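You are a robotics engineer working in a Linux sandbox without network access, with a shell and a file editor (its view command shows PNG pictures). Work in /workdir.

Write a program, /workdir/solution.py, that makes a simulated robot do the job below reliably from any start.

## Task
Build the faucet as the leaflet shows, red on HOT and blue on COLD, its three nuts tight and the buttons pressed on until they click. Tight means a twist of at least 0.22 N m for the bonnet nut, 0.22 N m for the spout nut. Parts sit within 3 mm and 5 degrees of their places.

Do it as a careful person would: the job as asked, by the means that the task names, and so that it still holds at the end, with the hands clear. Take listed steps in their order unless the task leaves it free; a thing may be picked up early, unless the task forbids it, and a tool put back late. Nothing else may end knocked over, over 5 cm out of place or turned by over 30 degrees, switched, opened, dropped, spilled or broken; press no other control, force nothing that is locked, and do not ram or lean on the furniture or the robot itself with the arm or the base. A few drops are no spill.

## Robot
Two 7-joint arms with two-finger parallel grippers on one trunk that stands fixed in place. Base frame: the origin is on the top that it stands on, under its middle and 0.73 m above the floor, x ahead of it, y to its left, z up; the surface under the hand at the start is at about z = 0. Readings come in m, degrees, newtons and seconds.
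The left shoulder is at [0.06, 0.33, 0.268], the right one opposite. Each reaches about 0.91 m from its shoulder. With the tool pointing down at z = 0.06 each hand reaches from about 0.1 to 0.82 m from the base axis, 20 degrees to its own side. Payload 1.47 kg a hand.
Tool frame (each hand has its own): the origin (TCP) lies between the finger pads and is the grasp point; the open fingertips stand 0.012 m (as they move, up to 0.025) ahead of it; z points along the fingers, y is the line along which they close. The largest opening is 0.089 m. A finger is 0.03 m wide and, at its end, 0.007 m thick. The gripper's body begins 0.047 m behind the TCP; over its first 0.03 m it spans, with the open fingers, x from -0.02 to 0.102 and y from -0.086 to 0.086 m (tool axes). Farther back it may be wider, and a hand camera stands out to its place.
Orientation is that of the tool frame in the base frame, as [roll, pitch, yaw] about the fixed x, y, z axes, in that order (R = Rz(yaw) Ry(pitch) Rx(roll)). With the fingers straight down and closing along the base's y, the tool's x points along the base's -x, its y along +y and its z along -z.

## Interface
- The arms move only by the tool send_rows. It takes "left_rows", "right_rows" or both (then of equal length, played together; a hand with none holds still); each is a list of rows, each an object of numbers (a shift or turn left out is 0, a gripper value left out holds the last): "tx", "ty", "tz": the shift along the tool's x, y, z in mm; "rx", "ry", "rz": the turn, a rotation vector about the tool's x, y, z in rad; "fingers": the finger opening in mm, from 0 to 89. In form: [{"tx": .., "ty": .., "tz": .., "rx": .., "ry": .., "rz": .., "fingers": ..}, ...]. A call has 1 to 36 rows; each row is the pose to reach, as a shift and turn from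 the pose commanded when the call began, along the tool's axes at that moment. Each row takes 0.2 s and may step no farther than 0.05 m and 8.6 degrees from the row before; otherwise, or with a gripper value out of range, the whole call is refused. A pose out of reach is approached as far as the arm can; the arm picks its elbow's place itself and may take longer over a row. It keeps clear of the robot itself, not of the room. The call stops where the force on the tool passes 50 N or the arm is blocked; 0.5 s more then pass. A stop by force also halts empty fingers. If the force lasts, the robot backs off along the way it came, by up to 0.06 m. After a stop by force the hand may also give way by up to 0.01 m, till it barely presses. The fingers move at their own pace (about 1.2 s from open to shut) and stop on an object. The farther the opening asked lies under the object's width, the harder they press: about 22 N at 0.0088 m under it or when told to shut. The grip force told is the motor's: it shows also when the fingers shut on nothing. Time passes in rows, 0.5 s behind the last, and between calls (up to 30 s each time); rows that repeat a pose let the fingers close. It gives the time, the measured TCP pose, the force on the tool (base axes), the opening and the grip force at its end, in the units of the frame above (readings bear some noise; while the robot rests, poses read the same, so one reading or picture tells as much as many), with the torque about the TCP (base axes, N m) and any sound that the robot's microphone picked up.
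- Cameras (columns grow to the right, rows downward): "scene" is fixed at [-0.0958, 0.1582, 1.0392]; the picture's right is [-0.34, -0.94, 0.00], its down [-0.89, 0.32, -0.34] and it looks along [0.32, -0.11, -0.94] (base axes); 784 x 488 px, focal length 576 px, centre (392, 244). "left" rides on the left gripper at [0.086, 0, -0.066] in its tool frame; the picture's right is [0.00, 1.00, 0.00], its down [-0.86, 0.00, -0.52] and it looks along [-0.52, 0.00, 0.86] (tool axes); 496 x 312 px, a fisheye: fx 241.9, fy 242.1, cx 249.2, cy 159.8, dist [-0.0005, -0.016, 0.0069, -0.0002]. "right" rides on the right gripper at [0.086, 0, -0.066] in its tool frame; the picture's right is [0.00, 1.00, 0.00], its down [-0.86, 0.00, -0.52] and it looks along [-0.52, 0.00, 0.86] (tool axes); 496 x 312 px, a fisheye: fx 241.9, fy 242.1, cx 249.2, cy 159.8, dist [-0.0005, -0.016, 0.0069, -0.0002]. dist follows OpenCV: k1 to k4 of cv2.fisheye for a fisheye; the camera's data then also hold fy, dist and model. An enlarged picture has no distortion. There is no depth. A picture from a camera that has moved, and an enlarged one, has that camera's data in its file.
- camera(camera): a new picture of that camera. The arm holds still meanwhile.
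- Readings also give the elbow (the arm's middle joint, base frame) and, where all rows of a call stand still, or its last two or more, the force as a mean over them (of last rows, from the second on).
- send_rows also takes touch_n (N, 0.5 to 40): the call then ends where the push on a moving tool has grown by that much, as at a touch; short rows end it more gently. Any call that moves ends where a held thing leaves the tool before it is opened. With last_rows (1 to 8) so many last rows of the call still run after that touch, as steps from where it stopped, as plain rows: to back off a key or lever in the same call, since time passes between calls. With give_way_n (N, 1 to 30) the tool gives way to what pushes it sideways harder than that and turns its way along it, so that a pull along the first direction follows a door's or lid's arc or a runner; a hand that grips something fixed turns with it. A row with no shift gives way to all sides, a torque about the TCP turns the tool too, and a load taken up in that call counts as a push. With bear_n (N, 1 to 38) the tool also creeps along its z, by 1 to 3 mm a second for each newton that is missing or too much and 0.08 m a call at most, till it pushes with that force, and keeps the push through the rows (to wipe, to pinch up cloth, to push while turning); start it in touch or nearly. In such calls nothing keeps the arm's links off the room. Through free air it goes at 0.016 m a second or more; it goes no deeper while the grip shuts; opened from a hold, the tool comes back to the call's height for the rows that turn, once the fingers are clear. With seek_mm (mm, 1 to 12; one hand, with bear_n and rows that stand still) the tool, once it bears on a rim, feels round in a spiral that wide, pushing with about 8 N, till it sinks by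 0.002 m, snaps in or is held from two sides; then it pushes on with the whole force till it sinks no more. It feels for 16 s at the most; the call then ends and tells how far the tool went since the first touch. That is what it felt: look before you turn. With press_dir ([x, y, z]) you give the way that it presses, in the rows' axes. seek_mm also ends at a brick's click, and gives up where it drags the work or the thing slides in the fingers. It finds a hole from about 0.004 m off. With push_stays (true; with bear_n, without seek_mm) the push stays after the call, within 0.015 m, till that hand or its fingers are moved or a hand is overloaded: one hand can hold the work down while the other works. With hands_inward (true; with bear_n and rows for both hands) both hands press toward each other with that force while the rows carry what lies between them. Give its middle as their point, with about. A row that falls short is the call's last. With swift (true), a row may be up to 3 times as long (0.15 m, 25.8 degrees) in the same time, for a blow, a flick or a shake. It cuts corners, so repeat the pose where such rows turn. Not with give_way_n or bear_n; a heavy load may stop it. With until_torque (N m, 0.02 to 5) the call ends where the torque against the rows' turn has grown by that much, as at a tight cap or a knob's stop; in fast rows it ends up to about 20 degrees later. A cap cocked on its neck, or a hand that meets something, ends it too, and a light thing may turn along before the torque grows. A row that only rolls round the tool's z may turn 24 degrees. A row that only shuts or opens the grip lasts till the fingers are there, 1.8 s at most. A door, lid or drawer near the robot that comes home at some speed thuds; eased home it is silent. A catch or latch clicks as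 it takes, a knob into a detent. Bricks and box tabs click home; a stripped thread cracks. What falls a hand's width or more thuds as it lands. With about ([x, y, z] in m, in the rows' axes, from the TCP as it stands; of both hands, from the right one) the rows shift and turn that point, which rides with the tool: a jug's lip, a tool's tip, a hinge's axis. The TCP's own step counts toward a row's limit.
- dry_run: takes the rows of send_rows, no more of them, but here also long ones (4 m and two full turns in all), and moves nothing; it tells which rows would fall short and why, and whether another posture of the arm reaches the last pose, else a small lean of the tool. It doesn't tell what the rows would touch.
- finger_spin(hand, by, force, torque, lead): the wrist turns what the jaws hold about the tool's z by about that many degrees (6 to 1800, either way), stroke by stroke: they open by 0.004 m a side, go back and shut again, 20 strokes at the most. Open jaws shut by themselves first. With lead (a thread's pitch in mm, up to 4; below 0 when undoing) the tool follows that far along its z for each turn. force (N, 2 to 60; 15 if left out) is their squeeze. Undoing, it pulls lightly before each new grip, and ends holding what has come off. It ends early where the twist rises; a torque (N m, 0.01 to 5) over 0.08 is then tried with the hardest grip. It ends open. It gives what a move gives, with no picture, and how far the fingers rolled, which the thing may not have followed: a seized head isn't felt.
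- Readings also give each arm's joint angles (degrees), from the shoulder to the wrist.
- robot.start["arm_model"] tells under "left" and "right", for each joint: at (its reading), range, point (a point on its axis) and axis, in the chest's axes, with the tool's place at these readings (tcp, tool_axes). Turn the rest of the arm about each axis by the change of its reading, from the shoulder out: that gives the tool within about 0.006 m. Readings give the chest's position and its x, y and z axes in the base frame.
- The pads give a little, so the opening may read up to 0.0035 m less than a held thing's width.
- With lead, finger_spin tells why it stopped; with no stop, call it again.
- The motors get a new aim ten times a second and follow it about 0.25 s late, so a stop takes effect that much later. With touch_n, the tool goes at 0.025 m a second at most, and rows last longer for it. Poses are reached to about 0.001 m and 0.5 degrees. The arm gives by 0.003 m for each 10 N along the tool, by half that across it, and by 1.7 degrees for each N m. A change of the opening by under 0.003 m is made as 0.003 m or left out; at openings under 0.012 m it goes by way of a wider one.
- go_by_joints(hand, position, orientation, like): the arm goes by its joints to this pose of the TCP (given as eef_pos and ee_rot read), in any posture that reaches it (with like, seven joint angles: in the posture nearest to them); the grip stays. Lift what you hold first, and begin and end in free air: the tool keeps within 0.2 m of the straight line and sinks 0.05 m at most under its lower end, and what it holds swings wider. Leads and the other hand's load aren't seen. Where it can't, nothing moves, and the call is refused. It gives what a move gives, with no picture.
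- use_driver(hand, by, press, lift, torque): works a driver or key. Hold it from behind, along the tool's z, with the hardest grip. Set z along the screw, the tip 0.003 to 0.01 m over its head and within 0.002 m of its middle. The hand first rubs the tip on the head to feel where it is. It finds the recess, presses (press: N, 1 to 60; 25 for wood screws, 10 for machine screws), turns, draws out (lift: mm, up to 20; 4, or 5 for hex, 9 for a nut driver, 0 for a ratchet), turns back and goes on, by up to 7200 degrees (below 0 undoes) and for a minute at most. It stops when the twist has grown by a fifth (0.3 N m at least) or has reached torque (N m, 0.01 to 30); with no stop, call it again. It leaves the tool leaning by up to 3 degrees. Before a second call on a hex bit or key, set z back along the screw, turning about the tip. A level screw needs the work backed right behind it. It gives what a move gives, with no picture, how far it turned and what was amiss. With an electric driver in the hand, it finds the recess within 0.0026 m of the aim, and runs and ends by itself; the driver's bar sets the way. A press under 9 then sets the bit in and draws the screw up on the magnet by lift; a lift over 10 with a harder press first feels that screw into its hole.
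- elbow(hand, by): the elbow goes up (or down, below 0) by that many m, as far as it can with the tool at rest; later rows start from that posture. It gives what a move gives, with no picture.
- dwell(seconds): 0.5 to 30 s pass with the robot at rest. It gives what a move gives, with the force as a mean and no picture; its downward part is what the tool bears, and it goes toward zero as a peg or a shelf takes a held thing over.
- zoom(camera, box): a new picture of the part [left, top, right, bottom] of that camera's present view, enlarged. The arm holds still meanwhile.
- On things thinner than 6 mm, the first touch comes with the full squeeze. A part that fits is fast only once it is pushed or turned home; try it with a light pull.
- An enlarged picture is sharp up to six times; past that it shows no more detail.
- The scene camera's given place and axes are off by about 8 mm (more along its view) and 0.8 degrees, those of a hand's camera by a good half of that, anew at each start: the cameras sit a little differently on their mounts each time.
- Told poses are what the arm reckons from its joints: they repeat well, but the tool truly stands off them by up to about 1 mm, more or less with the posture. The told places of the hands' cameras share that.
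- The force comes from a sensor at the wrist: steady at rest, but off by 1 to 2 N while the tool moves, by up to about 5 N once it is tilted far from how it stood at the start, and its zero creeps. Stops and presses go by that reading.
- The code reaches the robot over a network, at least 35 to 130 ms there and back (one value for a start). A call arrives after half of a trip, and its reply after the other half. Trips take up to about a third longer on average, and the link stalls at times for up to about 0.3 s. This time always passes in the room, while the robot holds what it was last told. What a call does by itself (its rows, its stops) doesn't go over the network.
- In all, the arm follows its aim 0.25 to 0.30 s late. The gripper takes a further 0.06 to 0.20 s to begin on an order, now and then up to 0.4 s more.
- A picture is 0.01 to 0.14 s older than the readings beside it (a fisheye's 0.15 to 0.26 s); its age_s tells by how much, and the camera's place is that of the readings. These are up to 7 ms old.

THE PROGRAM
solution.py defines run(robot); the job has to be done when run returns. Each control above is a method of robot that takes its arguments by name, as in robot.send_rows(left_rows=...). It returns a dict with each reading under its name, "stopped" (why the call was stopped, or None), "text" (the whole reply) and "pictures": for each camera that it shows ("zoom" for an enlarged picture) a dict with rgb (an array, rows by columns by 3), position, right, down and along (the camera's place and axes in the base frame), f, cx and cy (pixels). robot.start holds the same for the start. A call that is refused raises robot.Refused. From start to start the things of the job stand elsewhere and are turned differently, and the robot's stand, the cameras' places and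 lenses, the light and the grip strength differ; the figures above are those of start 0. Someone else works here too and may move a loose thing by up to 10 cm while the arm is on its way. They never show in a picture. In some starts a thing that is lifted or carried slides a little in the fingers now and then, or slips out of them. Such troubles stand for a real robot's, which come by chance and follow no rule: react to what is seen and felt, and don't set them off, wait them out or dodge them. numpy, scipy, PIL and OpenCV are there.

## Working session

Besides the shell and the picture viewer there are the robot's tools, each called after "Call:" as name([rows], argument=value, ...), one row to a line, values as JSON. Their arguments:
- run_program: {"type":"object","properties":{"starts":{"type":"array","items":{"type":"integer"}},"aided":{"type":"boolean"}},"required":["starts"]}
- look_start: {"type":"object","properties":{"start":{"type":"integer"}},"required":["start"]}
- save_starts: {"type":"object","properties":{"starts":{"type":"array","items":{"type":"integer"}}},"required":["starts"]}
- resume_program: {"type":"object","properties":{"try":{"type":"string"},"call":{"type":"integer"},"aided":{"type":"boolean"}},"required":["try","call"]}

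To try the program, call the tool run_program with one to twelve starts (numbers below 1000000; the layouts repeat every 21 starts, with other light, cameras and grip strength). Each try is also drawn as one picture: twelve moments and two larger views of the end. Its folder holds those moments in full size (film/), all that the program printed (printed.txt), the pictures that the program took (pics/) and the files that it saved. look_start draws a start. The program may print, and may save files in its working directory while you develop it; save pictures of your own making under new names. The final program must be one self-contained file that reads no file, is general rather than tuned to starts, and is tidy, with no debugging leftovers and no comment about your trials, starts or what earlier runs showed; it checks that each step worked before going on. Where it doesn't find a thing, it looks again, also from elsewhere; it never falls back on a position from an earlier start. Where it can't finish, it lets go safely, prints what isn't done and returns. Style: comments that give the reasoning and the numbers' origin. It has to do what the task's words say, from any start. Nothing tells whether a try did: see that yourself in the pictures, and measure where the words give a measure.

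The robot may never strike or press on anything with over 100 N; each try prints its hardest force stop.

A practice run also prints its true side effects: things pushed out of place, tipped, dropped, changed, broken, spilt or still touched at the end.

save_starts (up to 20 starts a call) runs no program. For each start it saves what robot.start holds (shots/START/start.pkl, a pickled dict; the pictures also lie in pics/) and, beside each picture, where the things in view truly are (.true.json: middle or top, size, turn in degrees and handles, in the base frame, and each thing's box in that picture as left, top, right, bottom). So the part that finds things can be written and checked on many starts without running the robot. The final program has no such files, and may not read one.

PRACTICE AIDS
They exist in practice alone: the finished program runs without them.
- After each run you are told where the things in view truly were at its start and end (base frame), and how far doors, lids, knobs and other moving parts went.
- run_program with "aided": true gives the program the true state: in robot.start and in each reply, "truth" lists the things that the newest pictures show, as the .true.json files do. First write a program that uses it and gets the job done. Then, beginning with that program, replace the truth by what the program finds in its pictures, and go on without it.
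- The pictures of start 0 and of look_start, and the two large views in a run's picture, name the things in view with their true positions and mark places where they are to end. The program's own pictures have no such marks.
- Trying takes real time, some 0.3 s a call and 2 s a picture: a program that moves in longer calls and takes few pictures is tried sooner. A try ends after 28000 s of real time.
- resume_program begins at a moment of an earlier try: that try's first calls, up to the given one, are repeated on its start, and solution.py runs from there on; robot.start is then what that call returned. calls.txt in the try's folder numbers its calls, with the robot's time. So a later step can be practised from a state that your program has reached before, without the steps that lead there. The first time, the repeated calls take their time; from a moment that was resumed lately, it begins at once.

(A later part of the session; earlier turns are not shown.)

```bash
cd /workdir; cat src/40_arm.py src/45_bench.py
```

```text
# ---------------------------------------------------------------- one arm

# The trunk between the arms: a foot with a bracket at 120 mm, and a mast that leans back from it.
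TRUNK = [prism((0, 0), 60, 50), prism((0, 0), 130, 8, 0, 110, 50), prism((-10, 0), 900, 28)]
SHOULDERS = {"left": np.array([60.0, 330.0, 268.0]), "right": np.array([60.0, -330.0, 268.0])}
# Each arm stands on a flange and a column that is as thick as the narrow side of its shoulder.
COLUMNS = TRUNK + [prism(shoulder, top, radius) for shoulder in SHOULDERS.values()
                   for top, radius in ((12, 64), (900, 54))]


class Arm:
    def __init__(self, robot, name):
        self.robot, self.name = robot, name
        self.side = 1 if name == "left" else -1
        self.shoulder = SHOULDERS[name]
        self.other_shoulder = self.shoulder * [1, -1, 1]
        lens = robot.start["pictures"][name]
        self.lens = lens["f"], np.array([lens["cx"], lens["cy"]]), np.array(lens["rgb"].shape[1::-1])
        self.mount, self.gains = np.zeros(6), np.ones(3)
        self.bias = np.zeros(3)
        self.posts = {}  # the tops of the posts as this arm reckons them, by their side of the stand
        self.hold = None
        self.parked = False
        self.heard = ""
        self.read(robot.start)
        self.aim = self.tcp, self.axes
        self.pose = Pose.of(self.tcp, self.axes)

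    def read(self, reply):
        self.reply = reply
        self.heard += reply["text"].partition("heard:")[2].partition("\n")[0]
        self.tcp = 1000 * np.array(reply[self.name + "_eef_pos"]) + self.bias
        self.axes = Rotation.from_euler("xyz", reply[self.name + "_ee_rot"], degrees=True).as_matrix()
        self.gap = 1000 * reply[self.name + "_finger_gap"]
        self.force = np.array(reply[self.name + "_contact_force"])
        self.joints = np.array(reply[self.name + "_joint angles"])

    def wrist_turn(self, pose):
        """About the last joint's angle: zero with the camera facing away from the shoulder."""
        return wrap(pose.yaw - bearing(pose.tcp - 247 * pose.axes[:, 2] - self.shoulder))

    def strain(self, pose):
        """Below zero where the arm is at ease in the pose, and above zero out of its reach.

        From the arm's model: the wrist joint lies 247 mm behind the TCP and 76 mm aside, and the
        elbow folds it to between 170 and 648 mm from the shoulder."""
        along = pose.axes[:, 2]
        flange = pose.tcp - 247 * along - self.shoulder
        out = heading(bearing(flange))
        span = np.linalg.norm(flange - 76 * unit(out - along * (out @ along)))
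        return max(172 - span, span - 635, 190 - flat(flange), abs(self.wrist_turn(pose)) - 162,
                   230 - flat(flange + self.shoulder - self.other_shoulder))

    # ---- moves

    def rows(self, poses):
        tcp, axes = self.aim
        rows = []
        for pose in poses:
            step = np.r_[(pose.tcp - tcp) @ axes, Rotation.from_matrix(axes.T @ pose.axes).as_rotvec()]
            rows.append(dict(zip(("tx", "ty", "tz", "rx", "ry", "rz"), map(float, step))))
        return rows

    def call(self, control, **arguments):
        try:
            self.read(getattr(self.robot, control)(**arguments))
        except self.robot.Refused as refusal:
            raise Trouble(str(refusal)) from refusal
        self.parked = False

    def send(self, poses, fingers=None, **options):
        """Plays poses as rows; gives the reason if the robot stopped short."""
        for first in range(0, len(poses), 36):
            chunk = poses[first:first + 36]
            rows = self.rows(chunk)
            if fingers is not None:
                rows = [dict(row, fingers=float(np.clip(fingers, 0, 89))) for row in rows]
            self.call("send_rows", **{self.name + "_rows": rows}, **options)
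            goal, stopped = chunk[-1], self.reply["stopped"]
            if stopped or options.keys() - {"touch_n"} or np.linalg.norm(goal.tcp - self.tcp) > 4:
                self.resume()
            else:
                # Rows count from the commanded pose, which the readings scatter around by 0.3 mm; a
                # quarter of each difference keeps the record of it from drifting.
                error = Rotation.from_matrix(goal.axes.T @ self.axes).as_rotvec()
                self.aim, self.pose = (goal.tcp + (self.tcp - goal.tcp) / 4, goal.axes @ turn(error / 4)), goal
            log_reply(self)
            if self.hold and (self.gap < self.hold.width / 3 or "left the tool" in (stopped or "")):
                self.hold.part.lose(self.held_pose()[0])
                log("DROPPED", self.hold.part.name, self.hold.part.last_place, self.pose)
                self.hold = None
                self.robot.dwell(seconds=2)  # for it to come to rest
                raise Trouble("it slipped out of the fingers")
            if stopped:
                return stopped
        return None

    def move(self, poses, **options):
        """As send, for moves that nothing should stop."""
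        stopped = self.send(poses, **options)
        if not stopped and 4 < np.linalg.norm(poses[-1].tcp - self.tcp) < 40:  # the elbow may still be on its way
            log("short", poses[-1].tcp - self.tcp, self.joints)
            stopped = self.send(self.between(self.pose, poses[-1]) + poses[-1:], **options)
        if stopped or np.linalg.norm(poses[-1].tcp - self.tcp) > 4:
            log("short", poses[-1].tcp - self.tcp, self.joints)
            raise Trouble(stopped or "the arm fell short of its goal")

    def resume(self):
        """After a move whose end the robot chose, goes on from where the tool is."""
        self.aim = self.tcp, self.axes
        self.pose = Pose.of(self.tcp, self.axes)

    def command(self, control, **arguments):
        """One of the robot's own manoeuvres."""
        self.call(control, hand=self.name, **arguments)
        self.resume()
        log_reply(self)
        return self.reply["stopped"]

    def between(self, start, end, step=40.0, around=False):
        """Poses from start to end; around swings about the shoulder instead of going straight."""
        a, b = start.tcp - self.shoulder, end.tcp - self.shoulder
        swing = wrap(bearing(b) - bearing(a))
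        spin = wrap(end.yaw - start.yaw)
        if around:  # turn the way that keeps the last joint inside its range
            spin += 360 * round((swing + self.wrist_turn(end) - self.wrist_turn(start) - spin) / 360)
        length = np.linalg.norm(b - a)
        if around:
            length = np.hypot(length, np.radians(swing) * max(flat(a), flat(b)) / 2)
        angles = np.array([spin, end.lean - start.lean, end.roll - start.roll])
        count = int(np.ceil(max(length / step, (abs(spin) + np.hypot(*angles[1:])) / 8 - 0.01, 1)))
        poses = []
        for t in np.arange(1, count + 1) / count:
            tcp = a + t * (b - a)
            if around:
                radius = flat(a) + t * (flat(b) - flat(a))
                tcp = radius * heading(bearing(a) + t * swing) + tcp[2] * UP
            poses.append(Pose(self.shoulder + tcp, *(start[1:] + t * angles)))
        return poses

    def line(self, end, step=25.0, **options):
        """Goes straight to a pose, and comes to rest there."""
        self.move(self.between(self.pose, end, step) + [end], **options)

    def feel(self, end, force, step=4.0, **options):
        """Goes straight towards a pose; tells whether something pushed back with that force first."""
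        return bool(self.send(self.between(self.pose, end, step), touch_n=force, **options))

    def fingers(self, opening):
        self.send([self.pose] * 2, fingers=opening)

    def held_pose(self):
        return self.tcp + self.axes @ self.hold.foot, self.axes @ self.hold.frame

    def body(self, pose):
        """Points of the hand, and of what it holds."""
        points = pose.hand(self.gap)
        return np.vstack([points, pose.tcp + self.hold.hull() @ pose.axes.T]) if self.hold else points

    def hides(self, points, eye):
        """Which points the hand covers from an eye; its pads give by 3 mm."""
        sight = points[:, None] + np.arange(2, 50, 2.5)[:, None] * unit(eye - points)[:, None]
        return (hand_distances((sight - self.tcp) @ self.axes, self.gap + 3) < 0).any(1)

    def gate(self, pose):
        """The nearest pose from which the hand may turn freely, with a clear way to it."""
        for distance in range(0, 241, 30):
            options = []
            for angle in range(-120, 121, 20):
                gate = pose.moved(distance * heading(angle))
                room = plan_distances(gate.tcp, COLUMNS).min()
                if room > 135 and self.strain(Pose(gate.tcp, bearing(gate.tcp - self.shoulder), 0)) < 0:
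                    leg = self.between(pose, gate, 20)
                    if max(map(self.strain, leg)) <= max(self.strain(pose), 0):
                        options.append((min(clearance(self.body(p), COLUMNS) for p in leg), angle))
            if options and max(options)[0] >= min(clearance(self.body(pose), COLUMNS), 12) - 1:
                return pose.moved(distance * heading(max(options)[1])) if distance else pose
        return pose

    def route(self, goal, obstacles, margin=20.0, floor=0.0):
        """Across to the goal over everything by the margin, and never under the floor. The way
        rises late and sinks early, so that a part that slips has but a short way to fall."""
        start = self.pose
        low = max(min(start.tcp[2], goal.tcp[2]), floor)
        first, last = start.at_height(max(low, start.tcp[2])), goal.at_height(max(low, goal.tcp[2]))
        step = 30 if self.hold else 40
        if flat(last.tcp - first.tcp) < 30 and abs(wrap(last.yaw - first.yaw)) < 10:
            plan = [first] + self.between(first, last, step)
        else:
            stops = [first, self.gate(first), self.gate(last), last]
            plan = [first] + [p for a, b, around in zip(stops, stops[1:], (False, True, False)) if a is not b
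                              for p in self.between(a.at_height(0), b.at_height(0), step, around)]
        needed = [max(rise_needed(self.body(p.at_height(0)), obstacles, margin), low) for p in plan]
        needed = ndimage.maximum_filter1d(needed, 3, mode="nearest")  # so that the steps between are clear too
        needed[0], needed[-1] = max(needed[0], start.tcp[2]), max(needed[-1], goal.tcp[2])
        heights = np.minimum(np.maximum.accumulate(needed), np.maximum.accumulate(needed[::-1])[::-1])
        if not self.hold:
            heights = np.maximum(heights, np.linspace(heights[0], heights[-1], len(plan)))
        stops = [start] + [p.at_height(z) for p, z in zip(plan, heights)] + [goal]
        return [p for a, b in zip(stops, stops[1:]) if a[1:] != b[1:] or np.linalg.norm(a.tcp - b.tcp) > 0.5
                for p in self.between(a, b, step + 8)] + [goal]

    def can_follow(self, poses):
        keep = np.unique(np.linspace(0, len(poses) - 1, min(len(poses), 36)).round().astype(int))
        reply = self.robot.dry_run(**{self.name + "_rows": self.rows([poses[k] for k in keep])})
        log(*(["dry ok"] if "every row is in reach" in reply["text"] else ["dry", reply["text"][:400], self.joints, [poses[k] for k in keep[::4]], poses[-1]]))
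        return "every row is in reach" in reply["text"]

    # ---- pictures

    def camera(self):
        return mounted((CAMERA_AXES @ self.axes.T, self.tcp + self.axes @ CAMERA_PLACE), self.mount)

    def zoom(self, point, radius):
        """An enlarged picture of the ball of that radius around a point."""
        focal, centre, size = self.lens
        axes, eye = self.camera()
        q = axes @ (point - eye)
        # The fisheye is equidistant to within a pixel or two.
        middle = centre + focal * np.arctan2(flat(q), q[2]) * q[:2] / max(flat(q), 1e-6)
        half = max(focal * np.arctan(radius / np.linalg.norm(q)), 36)  # smaller boxes gain nothing
        middle = np.clip(middle, 20, size - 20)
        return self.picture(np.r_[np.maximum(middle - half, 0), np.minimum(middle + half, size)])

    def picture(self, box):
        reply = self.robot.zoom(camera=self.name, box=[int(v) for v in box])
        view = View(reply["pictures"]["zoom"], self.mount, self.gains)
        # The told TCP and the told camera differ by a millimetre or so that changes with the
        # posture. The jaws keep their place in the picture, so the camera is the reference.
        change = view.told[1] - self.axes @ CAMERA_PLACE - self.tcp
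        self.bias, self.tcp = self.bias + change, self.tcp + change
        self.aim, self.pose = (self.aim[0] + change, self.aim[1]), self.pose.moved(change)
        return view


# ---------------------------------------------------------------- what stands where

TABLE = prism((0, 0), 0, 2000)
WORK_AREA = (30, 650), (-560, 560)  # the table within reach, in x and y
DECK_TOP = 63.0


def first_floor(kind_name):
    """The height of a part's foot as the kit is laid out: three in a holder, the spout on a rest."""
    return {"cartridge": 5.0, "diverter": 5.0, "spout": 14.5}.get(kind_name, 0.0)


class Bench:
    """The stand, the leaflet and the parts, as last seen."""

    def __init__(self):
        self.parts = parts_in_order()
        self.middle = None  # under the centre post
        self.frame = LEVEL  # of the stand: x to its back, y to its left
        self.hot_side = 1
        self.leaflet, self.holders = [], []
        self.strays = []  # places where something lies that is not known yet

    def named(self, kind_name):
        return [part for part in self.parts if part.kind_name == kind_name]

    def on_stand(self, x, y, z=0.0):
        return self.middle + self.frame @ [x, y, z]

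    def side(self, post):
        """1 for the left post, 0 for the centre one and -1 for the right one."""
        return {"hot": self.hot_side, "centre": 0, "cold": -self.hot_side}[post]

    def post(self, side):
        return self.on_stand(0, side * POST_SPACING, POST_TOP[side])

    def stand(self):
        """Its deck, the body's bar and posts, and the brackets that screw it down."""
        yaw = bearing(self.frame[:, 0])
        return [prism(self.middle, DECK_TOP, 0, yaw, 88, 288), prism(self.middle, 69, 0, yaw, 30, 236),
                *[prism(self.post(side), top, 15) for side, top in POST_TOP.items()],
                *[prism(self.on_stand(0, y), 22, 0, yaw, 126, 18) for y in (-134, 134)]]

    def things(self, without=None):
        """Everything on the table."""
        if self.middle is None:  # not seen yet: nothing in the work area is taller than the built faucet
            return [prism((0, 0), 170, 2000), prism((760, 0), LEAFLET_TOP, 0, 0, 400, 2000)]
        prisms = self.stand() + self.leaflet + self.holders
        for part in self.parts:
            if part.foot is not None and part is not without:
                prisms += part.prisms()
        return prisms

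    def obstacles(self):
        """What a way across the table passes over; a stray may be as large as a shroud."""
        return [TABLE] + self.things() + [prism(place, place[2] + 50, 30) for place in self.strays]

    def around(self, part):
        """What a loose part rests on, and everything else."""
        things = self.things(without=part)
        under = (plan_distances(part.middle, things) < 0) & (np.transpose(things)[2] < part.top)
        return [TABLE] + list(compress(things, under)), list(compress(things, ~under))

    def find_body(self, views):
        """Each post that seems to show suggests a place for all three; the views then vote."""
        spots, guesses = grid((180, 500), (-320, 320), 36), []
        for side, offsets in ((0, [0]), (1, [-POST_SPACING, POST_SPACING])):
            for fit, _ in distinct(scan(views, POST[side], [(LEVEL, POST_TOP[side] * UP)], spots, 19), 8, 6):
                guesses += [Fit(0, at_height(fit.foot + offset * frame[:, 1], POST_TOP[0]), frame)
                            for offset in offsets for frame in map(yawed, range(-18, 19, 6))]
        # The cameras are not calibrated yet and disagree by up to 12 mm.
        best = max(guesses, key=lambda fit: support(views, BODY, fit, 12), default=None)
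        if best is None or support(views, BODY, best, 12) < 0.5:
            return False
        self.middle, self.frame = at_height(best.foot, 0), best.frame
        return True

    def find_leaflet(self, views):
        half, guesses = LEAFLET_WIDTH / 2, []
        stances = [(yawed(yaw), 0 * UP) for yaw in range(-14, 15, 2)]
        for y in (-half, half):
            spots = grid((self.middle[0] + 90, 660), (y - 200, y + 200), 80)
            corner = leaflet_model((0, -0.6 * y), [0], 70)
            for rough, view in distinct(scan(views, corner, stances, spots, 42, 1.5), 10, 5):
                guesses += [fit._replace(foot=fit.foot - y * fit.frame[:, 1])
                            for fit, _ in scan([view], corner, stances, np.array([rough.foot]), 25, 1.5)]
        whole = leaflet_model((-half, half), (-half, half), 170)
        best = max(guesses, key=lambda fit: support(views, whole, fit, 12), default=None)
        log("found", "leaflet", best.foot, [support(views, whole, best, 12)])
        if best is None or support(views, whole, best, 12) < 0.6:
            best = Fit(0, self.on_stand(100, 0), self.frame)  # unseen, it may stand right behind the stand
        self.leaflet = [prism(best.foot + best.frame @ (z * LEAFLET_RISE + [110, 0, 0]), z + 30, 5,
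                              bearing(best.frame[:, 0]), 220, LEAFLET_WIDTH) for z in np.arange(0, LEAFLET_TOP, 30)]

    def read_labels(self, views):
        """The stand's front carries a coloured square 11 mm wide before each of its two words."""
        def share(colour, y):
            patch = self.on_stand(-35.5, y, DECK_TOP) + grid((-4, 4), (-4, 4), 2)
            return max(view.share(colour, patch) for view in views)

        self.hot_side = 1 if share("red", 120.5) + share("blue", -82) >= share("blue", 120.5) + share("red", -82) else -1

    def sightings(self, part, views, spots, stances):
        """Where the views may show the part, the likeliest place first."""
        model, period = part.kind.model, part.kind.period
        if period:  # look for its round middle first, and only there for its turn
            matches = []
            for frame, offset in stances:
                turned = [(yawed(yaw) @ frame, offset) for yaw in np.arange(0, period, 3 if period > 90 else 6)]
                for fit, view in distinct(scan(views, model.hub(), [(frame, offset)], spots, 19), 8, 16):
                    matches += scan([view], model, turned, np.array([fit.foot - offset]), 3)
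        else:
            matches = scan(views, model, stances, spots, 19)
        others = self.leaflet + COLUMNS + [p for other in self.parts if other is not part and other.foot is not None
                                           for p in other.prisms() if not other.done]
        found = []
        for fit, view in matches:
            # A match on, in or behind a known thing is a trick of that thing's edges.
            middle = fit.foot + part.height / 2 * fit.frame[:, 2]
            sight = middle + np.linspace(0.02, 0.5, 40)[:, None] * (view.eye - middle)
            if (fit.score > 0.35 and plan_distances(middle, others).min() > 0
                    and clearance(sight, others + self.stand()) > -2):
                paint = view.share(part.colour, model.surface(fit.foot, fit.frame, view.eye))
                found.append((fit._replace(score=fit.score * min(1.0, paint / 0.3)), view))
        sightings = []
        for fit, view in distinct(found, max(14, 1.6 * part.radius), 6):
            exact = fit_outline([view], model, fit.foot, fit.frame, 1.5, turns=[UP] * bool(period))
            # What matches in one view only is mostly something else, at another height.
            agreed = support(views, model, exact, 12)
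            sightings.append(Fit((fit.score + min(agreed, fit.score)) / 2, at_height(exact.foot, fit.foot[2]), exact.frame))
        return sorted(sightings, key=lambda fit: -fit.score)

    def likely_spots(self, kind_name):
        """The diverter is too plain to be told from glints at a distance, but it stands midway
        between the cartridges in their holder."""
        hot, cold = (part.foot for part in self.named("cartridge"))
        if kind_name == "diverter" and hot is not None and cold is not None and abs(flat(hot - cold) - 100) < 12:
            self.holders = [prism((hot + cold) / 2, 22, 0, bearing(hot - cold), 152, 52)]
            return np.array([at_height((hot + cold) / 2, 0)])
        return grid(*WORK_AREA, 36)

    def find_parts(self, views):
        """The most distinctive parts come first, so that the plain ones are not mistaken for them."""
        for kind_name in ("ring", "bonnet nut", "button", "seal", "cartridge", "diverter", "spout", "plate",
                          "shroud", "handle", "spout nut"):
            parts, floor = self.named(kind_name), first_floor(kind_name)
            for colour in {part.colour for part in parts}:
                alike = [part for part in parts if part.colour == colour]
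                found = self.sightings(alike[0], views, self.likely_spots(kind_name), [(LEVEL, floor * UP)])
                log("found", kind_name, colour, [round(fit.score, 2) for fit in found])
                for part, fit in zip(alike, found):
                    if fit.score > 0.4:
                        part.foot, part.frame = fit.foot, fit.frame
        (spout,) = self.named("spout")
        if spout.foot is not None:  # its rest: a board, a peg in the hub and a block under the nozzle
            self.holders += [prism(spout.foot + spout.frame @ [x, 0, 0], top, 0, spout.yaw, length, width)
                             for x, top, length, width in ((85, 15, 226, 56), (0, 30, 28, 28), (175, 60, 30, 30))]

    # ---- parts that have fallen or been moved

    def leads(self, part, view, before):
        """Spots on the table or the deck where a view shows something new that no known part
        accounts for, each with a score for how much that looks like the part."""
        news = view.news(before)
        for other in self.parts:
            if other.foot is not None:
                outline = cv2.convexHull(np.int32(view.project(other.foot + other.hull @ other.frame.T)))
                cv2.drawContours(news, [outline], 0, 0, cv2.FILLED)
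                cv2.drawContours(news, [outline], 0, 0, 9)
        table = grid(*WORK_AREA, 6)
        spots = np.vstack([table[plan_distances(table, self.leaflet + COLUMNS).min(1) > -5],
                           self.on_stand(0, 0, DECK_TOP + 7) + grid((-42, 42), (-144, 144), 6) @ self.frame.T])
        pixels = view.project(spots + 10 * UP)  # a part's middle is about that far over what it lies on
        window = int(2 * min(part.extent, 30) * view.f / view.eye[2])
        cover = sample(cv2.blur(np.float32(news), (window, window)), pixels) * view.inside(pixels)
        leads = []
        while cover.max() > 0.1:
            spot = spots[cover.argmax()]
            if cover.max() > 0.25:
                self.strays.append(spot)
            for fit in self.matches(part, view, spot, max(15, 0.8 * part.extent), 0.8)[:1]:
                share = sample(news, view.project(part.kind.model.surface(fit.foot, fit.frame, view.eye))).mean()
                leads.append((fit.score * min(1.0, share / 0.4), spot))
            cover[np.linalg.norm(spots - spot, axis=1) < max(30, part.extent)] = 0
        return leads

    def rival(self, part, fit):
        """The known part of the same colour that stands where this one seems to, if any."""
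        middle = fit.foot + part.height / 2 * fit.frame[:, 2]
        return next((other for other in self.parts if other is not part and other.foot is not None
                     and other.colour == part.colour and clearance(middle[None], other.prisms()) < -2), None)

    def rate(self, part, views, fit):
        """Discounts a fit that lacks the part's colour. Chrome mostly mirrors what is around it."""
        paint = np.mean([view.share(part.colour, part.kind.model.surface(fit.foot, fit.frame, view.eye)) for view in views])
        return fit._replace(score=fit.score * min(1.0, paint / (0.12 if part.colour == "chrome" else 0.3)))

    def matches(self, part, view, spot, reach, cell):
        """The part's best matches around a spot, whichever way it lies; the best first."""
        fits = try_stances(view, part.kind.model, part.stances(), spot, reach, cell)
        fits = sorted((fit for fit in fits if not self.rival(part, fit)), key=by_score)[:-41:-1]
        return sorted((self.rate(part, [view], fit) for fit in fits), key=by_score)[::-1]

    def identify(self, part, views, spot):
        """The part's pose from two close views. Some parts look nearly the same upside down, so
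        both ways up are fitted; the usual one wins a tie."""
        def refine(fit, reach):
            turns = LEVEL if part.kind.period else frame_around(fit.frame[:, 2]).T[:2]
            fit = self.rate(part, views, fit_outline(views, part.kind.model, fit.foot, fit.frame, reach, ANYWHERE, turns))
            return fit._replace(score=(fit.score + 0.01 * fit.frame[2, 2]) * (not self.rival(part, fit)))

        def flipped(fit):
            return Fit(0, fit.foot + part.height * fit.frame[:, 2], fit.frame @ DOWNWARD)

        starts = []
        for fit in self.matches(part, views[0], spot, 10, 0.6):
            if len(starts) < 5 and all(angle_between(fit.frame[:, 2], other.frame[:, 2]) > 25 for other in starts):
                starts.append(fit)
        best = max((refine(fit, 8) for fit in starts), key=by_score, default=Fit(0.0, spot, LEVEL))
        log("ways", [(round(f.score, 2), round(angle_between(f.frame[:, 2], UP))) for f in (best, refine(best, 1), refine(flipped(best), 1))])
        return max(best, refine(best, 1), refine(flipped(best), 1), key=by_score)

    def record(self, part, fit):
        """Takes a fit for the part's pose. Near flat on the table, it lies quite flat."""
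        part.foot, part.frame = fit.foot, fit.frame
        if flat(part.axis) < 0.1 and (part.foot + part.hull @ part.frame.T)[:, 2].min() < 2:
            middle, upright = part.middle, part.axis[2] > 0
            part.frame, offset = part.stance(yawed(part.yaw) @ (LEVEL if upright else DOWNWARD))
            part.foot = at_height(middle, 0) + offset
        self.strays = [place for place in self.strays if plan_distances(place, part.prisms()).min() > 25]
        for other in self.parts:
            if other is not part and other.foot is not None and not other.done \
                    and clearance(other.middle[None], part.prisms()) < -6 and other.foot[2] >= part.foot[2] - 20:
                other.lose(other.middle)  # two things cannot stand in one place
```

```bash
cd /workdir; cat src/50_move.py src/55_look.py
```

```text
# ---------------------------------------------------------------- getting about

class Mover:
    """Moves one arm at a time over the bench, with the other one out of its way."""

    def __init__(self, robot):
        self.robot = robot
        self.arms = Arm(robot, "left"), Arm(robot, "right")
        self.bench = Bench()

    def travel(self, arm, goal, margin=20.0, floor=0.0, **options):
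        for attempt in range(3):
            if attempt == 2:
                self.unwind(arm, goal)
            route = arm.route(goal, self.bench.obstacles(), margin, max(floor, 180 * (attempt == 1)))
            if arm.can_follow(route):
                return arm.move(route, **options)
        raise Trouble("the arm finds no way there")

    def unwind(self, arm, goal):
        """The elbow's place depends on the way the arm came, and may drive a joint to its end. High
        over everything, this gives the arm its plainest posture for the goal."""
        def perch(pose):
            out = pose.tcp - arm.shoulder
            reach = np.clip(flat(out), 280, 450) * heading(bearing(out))
            return Pose(at_height(arm.shoulder + reach, 380), pose.yaw)

        log("unwind", arm.name, arm.joints)
        arm.send(arm.route(perch(arm.pose), self.bench.obstacles()))
        if arm.tcp[2] < 300:
            raise Trouble("the arm cannot rise")
        pose = perch(goal)
        like = np.array([bearing(pose.tcp - arm.shoulder), 0, 0, 0, 0, 0, -arm.wrist_turn(pose)]) * -arm.side
        arm.command("go_by_joints", position=(pose.tcp / 1000).tolist(), like=(like + [0, -25, 0, 100, 0, 95, 0]).tolist(),
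                    orientation=Rotation.from_matrix(pose.axes).as_euler("xyz", degrees=True).tolist())
        log("unwound", arm.joints)

    def park(self, arm):
        """Swings an arm outward, which turns the narrow side of its shoulder to the work."""
        if not arm.parked:
            out = 60.0 * arm.side
            self.travel(arm, Pose(at_height(arm.shoulder + 410 * heading(out), 380), out - 90 * arm.side), 40, 380)
            arm.parked = True

    def make_room(self, arm):
        for other in self.arms:
            if other is not arm:
                self.park(other)

    def go(self, arm, goal, **options):
        self.make_room(arm)
        self.travel(arm, goal, **options)


# ---------------------------------------------------------------- looking

# Where a hand's camera takes overviews from (y on its own side), 390 mm up: each covers about
# 330 x 660 mm of the table, in two enlarged halves.
STATIONS = [(200, 105), (335, 230), (470, 330), (470, 110)]
HALVES = [(75, 0, 265, 190), (233, 0, 423, 190)]


class Lookout(Mover):
    """Finds things with the hands' cameras."""

    def __init__(self, robot):
        super().__init__(robot)
        self.first_views = {}  # by arm and station

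    def overview(self, arm, station):
        pose = Pose(np.zeros(3), 0, 17)  # the lean brings the camera's view down past the fingers
        self.go(arm, pose.moved([station[0], station[1] * arm.side, 390] - pose.axes @ CAMERA_PLACE), fingers=89)
        views = [arm.picture(box) for box in HALVES]
        keep_all("survey", arm.name, views)
        return views

    def survey(self):
        self.first_views = {(arm, station): self.overview(arm, station) for arm in self.arms for station in STATIONS}
        sights = [(arm, view) for (arm, _), views in self.first_views.items() for view in views]
        if not self.bench.find_body([view for _, view in sights]):
            sights += [(arm, view) for arm in self.arms[::-1] for x in (270, 400) for view in self.overview(arm, (x, 30))]
        views = [view for _, view in sights]
        if self.bench.middle is None and not self.bench.find_body(views):
            raise Trouble("the faucet's body is not to be seen")
        self.bench.find_leaflet(views)
        for arm in self.arms[::-1]:
            self.calibrate(arm)
            table = grid((120, 450), (-430, 430), 12)
            arm.gains = WOOD / np.median(np.vstack([view.colours(table) for owner, view in sights if owner is arm]), 0)
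        for arm, view in sights:
            view.correct(arm.mount, arm.gains)
        self.bench.read_labels(views)
        self.bench.find_parts(views)

    def working_yaw(self, arm):
        """At the stand the camera faces along it, away from the arm: clear of spout and leaflet."""
        return bearing(self.bench.frame[:, 0]) - 90 * arm.side

    def calibrate(self, arm):
        """Finds the camera's mounting error and the posts, from views of the posts all round."""
        sides, sights = list(POST_TOP), []
        arm.posts = {side: self.bench.post(side) for side in sides}
        first = np.concatenate([arm.mount] + [arm.posts[side][:2] for side in sides])

        def errors(x):
            # Each in units of a sight's error, 0.2 mm: the mount is told to 5 mm and 0.008 rad.
            out = [x[:3] / 25, x[3:6] / 0.04, (x[6:] - first[6:]) / 200]
            for side, told, seen in sights:
                axes, eye = mounted(told, x[:6])
                miss = axes @ (at_height(x[6 + 2 * sides.index(side):], POST_TOP[side]) - eye) - seen
                out.append(miss - 0.6 * unit(seen) * (miss @ unit(seen)))  # depth is the weaker measure
            return np.concatenate(out)

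        for over, swing, z, targets in ((0, 80, 275, sides), (0, 0, 225, [0]), (0, -70, 175, [0]), (0, 80, 175, [0]),
                                        (0, 0, 175, [0]), (arm.side, 0, 175, [arm.side]), (-arm.side, 0, 175, [-arm.side])):
            self.go(arm, Pose(at_height(arm.posts[over], z), self.working_yaw(arm) + swing * arm.side))
            doubt = 22 if len(sights) < 5 else 12
            for side in targets:
                view = arm.zoom(arm.posts[side], 15 + doubt)
                # The post's size in the picture is open too, so the fit starts at several distances.
                fit = max((fit_outline([view], POST[side], arm.posts[side] + far * unit(arm.posts[side] - view.eye),
                                       reach=doubt, slack=ANYWHERE) for far in (0, -8, 8)), key=by_score)
                keep("post", side, view, arm.posts[side])
                log("post", side, fit.score, fit.foot - arm.posts[side])
                if fit.score > 0.55:
                    sights.append((side, view.told, view.axes @ (fit.foot - view.eye)))
            result = least_squares(errors, first, x_scale=[1, 1, 1, 0.005, 0.005, 0.005] + [1] * 6, loss="soft_l1", f_scale=0.4)
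            arm.mount = result.x[:6]
            arm.posts = {side: at_height(result.x[6 + 2 * k:], POST_TOP[side]) for k, side in enumerate(sides)}
        across = arm.posts[1] - arm.posts[-1]
        log("mount", arm.name, arm.mount * [1, 1, 1, 1000, 1000, 1000], arm.posts, len(sights), np.std(result.fun[12:]))
        if len(sights) < 6 or abs(flat(across) - 2 * POST_SPACING) > 3:
            raise Trouble("the pictures of the posts do not agree")
        self.bench.middle, self.bench.frame = at_height(arm.posts[0], 0), yawed(bearing(across) - 90)

    def viewpoints(self, target, distance):
        """An arm, and two poses side by side from which it sees the target: from above if it can."""
        things, options = self.bench.things() + COLUMNS, []
        for yaw, slant, far in product(range(0, 360, 30), (0, 25, 45, 58), (distance, distance + 70)):
            pose = Pose(target, yaw, 20 - slant)
            toward = turn(np.radians(slant) * heading(yaw + 90)) @ UP
            eyes = [target + far * unit(toward + side * heading(yaw + 90)) for side in (-0.25, 0.25)]  # 28 degrees apart
            poses = [pose._replace(tcp=eye - pose.axes @ CAMERA_PLACE) for eye in eyes]
            if min(clearance(p.hand(89), things + [TABLE]) for p in poses) > 12:
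                lines = np.vstack([np.linspace(target, eye, 30)[2:] for eye in eyes])
                hidden = sum(clearance(point[None], things) < 6 for point in lines[::2])
                options += [(0.3 * slant + 0.1 * far + 10 * hidden + 0.2 * max(0, strain + 40) + 5 * arm.parked
                             + 0.03 * abs(arm.wrist_turn(poses[0])), arm, poses)
                            for arm in self.arms for strain in [max(map(arm.strain, poses))] if strain < -10]
        for _, arm, poses in sorted(options, key=lambda option: option[0])[:6]:
            if arm.can_follow(arm.route(poses[0], self.bench.obstacles()) + poses[1:]):
                return arm, poses
        return None, None

    def inspect(self, part, spot):
        """Looks closely whether the part lies near a spot, whichever way up."""
        reach = max(35, part.extent)
        arm, poses = self.viewpoints(spot + 10 * UP, 150 + 1.3 * part.extent)
        if not arm:
            return False
        self.go(arm, poses[0], fingers=89)
        wide = arm.zoom(spot + 10 * UP, 0.6 * part.extent + reach)
        keep("wide", part.name, wide, spot, truth_of(part))
        matches = [(fit, None) for fit in self.bench.matches(part, wide, spot, reach, 0.7) if fit.score > 0.25]
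        for rough, _ in distinct(matches, 1.5 * part.extent, 2):
            middle, views = rough.foot + rough.frame @ part.centre, []
            for pose in poses:
                arm.line(pose, 40)
                views.append(arm.zoom(middle, part.extent + 12))
            poses.reverse()
            fit = self.bench.identify(part, views, at_height(middle, spot[2]))
            keep_all("pair", part.name, views, at_height(middle, spot[2]), truth_of(part))
            log("inspect", part.name, spot, rough.score, "->", fit.score, fit.foot + fit.frame @ part.centre, "tilt", angle_between(fit.frame[:, 2], UP), truth_of(part))
            if fit.score > 0.4:
                self.bench.record(part, fit)
                return True
        log("not at", spot, [fit.score for fit, _ in matches[:1]])
        return False

    def spots_to_inspect(self, part):
        """Where a missing part may be, the likeliest first; takes overviews as it goes."""
        near = self.bench.middle if part.last_place is None else part.last_place
        if near[2] < 50:
            yield at_height(near, 0)
        doubtful, views = [], []
        for arm, station in sorted(self.first_views, key=lambda s: flat(near - [s[1][0], s[1][1] * s[0].side, 0])):
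            views += self.overview(arm, station)
            leads = [lead for view, before in zip(views[-2:], self.first_views[arm, station])
                     for lead in self.bench.leads(part, view, before)]
            log("leads", part.name, arm.name, station, leads)
            doubtful += leads
            yield from (spot for score, spot in sorted(leads, key=lambda lead: -lead[0]) if score > 0.3)
        # It may have stood there all along, or lie on the fitted plate, which the leads leave out.
        floor = first_floor(part.kind_name)
        doubtful += [(fit.score - 0.2, at_height(fit.foot + fit.frame @ part.centre, floor))
                     for fit in self.bench.sightings(part, views, grid(*WORK_AREA, 36), [(LEVEL, floor * UP)])]
        doubtful += [(0.2, self.bench.on_stand(0, y, DECK_TOP + 14)) for y in (-110, -50, 50, 110)]
        yield from (spot for _, spot in sorted(doubtful, key=lambda lead: -lead[0])[:14])

    def find(self, part):
        self.bench.strays, tried = [], []
        for spot in self.spots_to_inspect(part):
            if all(np.linalg.norm(spot - other) > 15 for other in tried):
                tried.append(spot)
                if self.inspect(part, spot):
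                    return
        raise Trouble("it is nowhere to be seen")

    def look_closely(self, arm, part):
        """Measures a loose part afresh; tells how far it stands from where it was thought to."""
        model, period = part.kind.model, part.kind.period
        turns = [UP] * bool(period or flat(part.axis) > 0.1)
        view = arm.zoom(part.foot + part.height / 2 * part.axis, min(part.extent, 30) + 12 + period / 12)
        stances = [(yawed(angle) @ part.frame, 0 * UP) for angle in (np.arange(-12, 13, 3) if turns else [0])]
        rough = max(try_stances(view, model, stances, part.foot, 12, 0.5), key=by_score)
        fit = self.bench.rate(part, [view], fit_outline([view], model, rough.foot, rough.frame, 2, turns=turns))
        keep("look", part.kind_name, view, part.foot, part.frame)
        log("look", part.name, fit.score, fit.foot, "off", fit.foot - part.foot, "yaw", bearing(fit.frame[:, 0]), part.yaw)
        if fit.score < 0.36:
            part.lose(at_height(part.middle, part.foot[2]))
            raise Trouble("it is not where it was seen")
        shift, part.foot, part.frame = flat(fit.foot - part.foot), at_height(fit.foot, part.foot[2]), fit.frame
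        return shift

    def look_in_hand(self, arm):
        """Measures whether the held part has slid down in the fingers. The camera looks straight
        down the spout's hub, which hangs far out: there it measures where that is sideways."""
        hold, (foot, frame) = arm.hold, arm.held_pose()
        part, spout = hold.part, hold.part.kind_name == "spout"
        view = arm.zoom(foot + (part.height / 2 - 4) * frame[:, 2], max(part.radius, part.height / 2) + 14)
        fit = fit_outline([view], part.kind.model.hub() if spout else part.kind.model, foot, frame, 4 if spout else 9,
                          np.diag([2, 2, 1] if spout else [0.4, 0.4, 6]), hidden=arm.hides)
        shift = (fit.foot - foot) * ([1, 1, 0] if spout else UP)
        keep("hand", part.kind_name, view, arm.tcp, arm.axes, arm.gap, arm.hold[1:], truth_of(part))
        log("in hand", part.name, fit.score, "shift", (fit.foot - foot) @ arm.axes, "gap", arm.gap, true_hold(arm))
        if fit.score > 0.45 and (spout or shift[2] < -2):
            arm.hold = hold._replace(foot=hold.foot + shift @ arm.axes)
```

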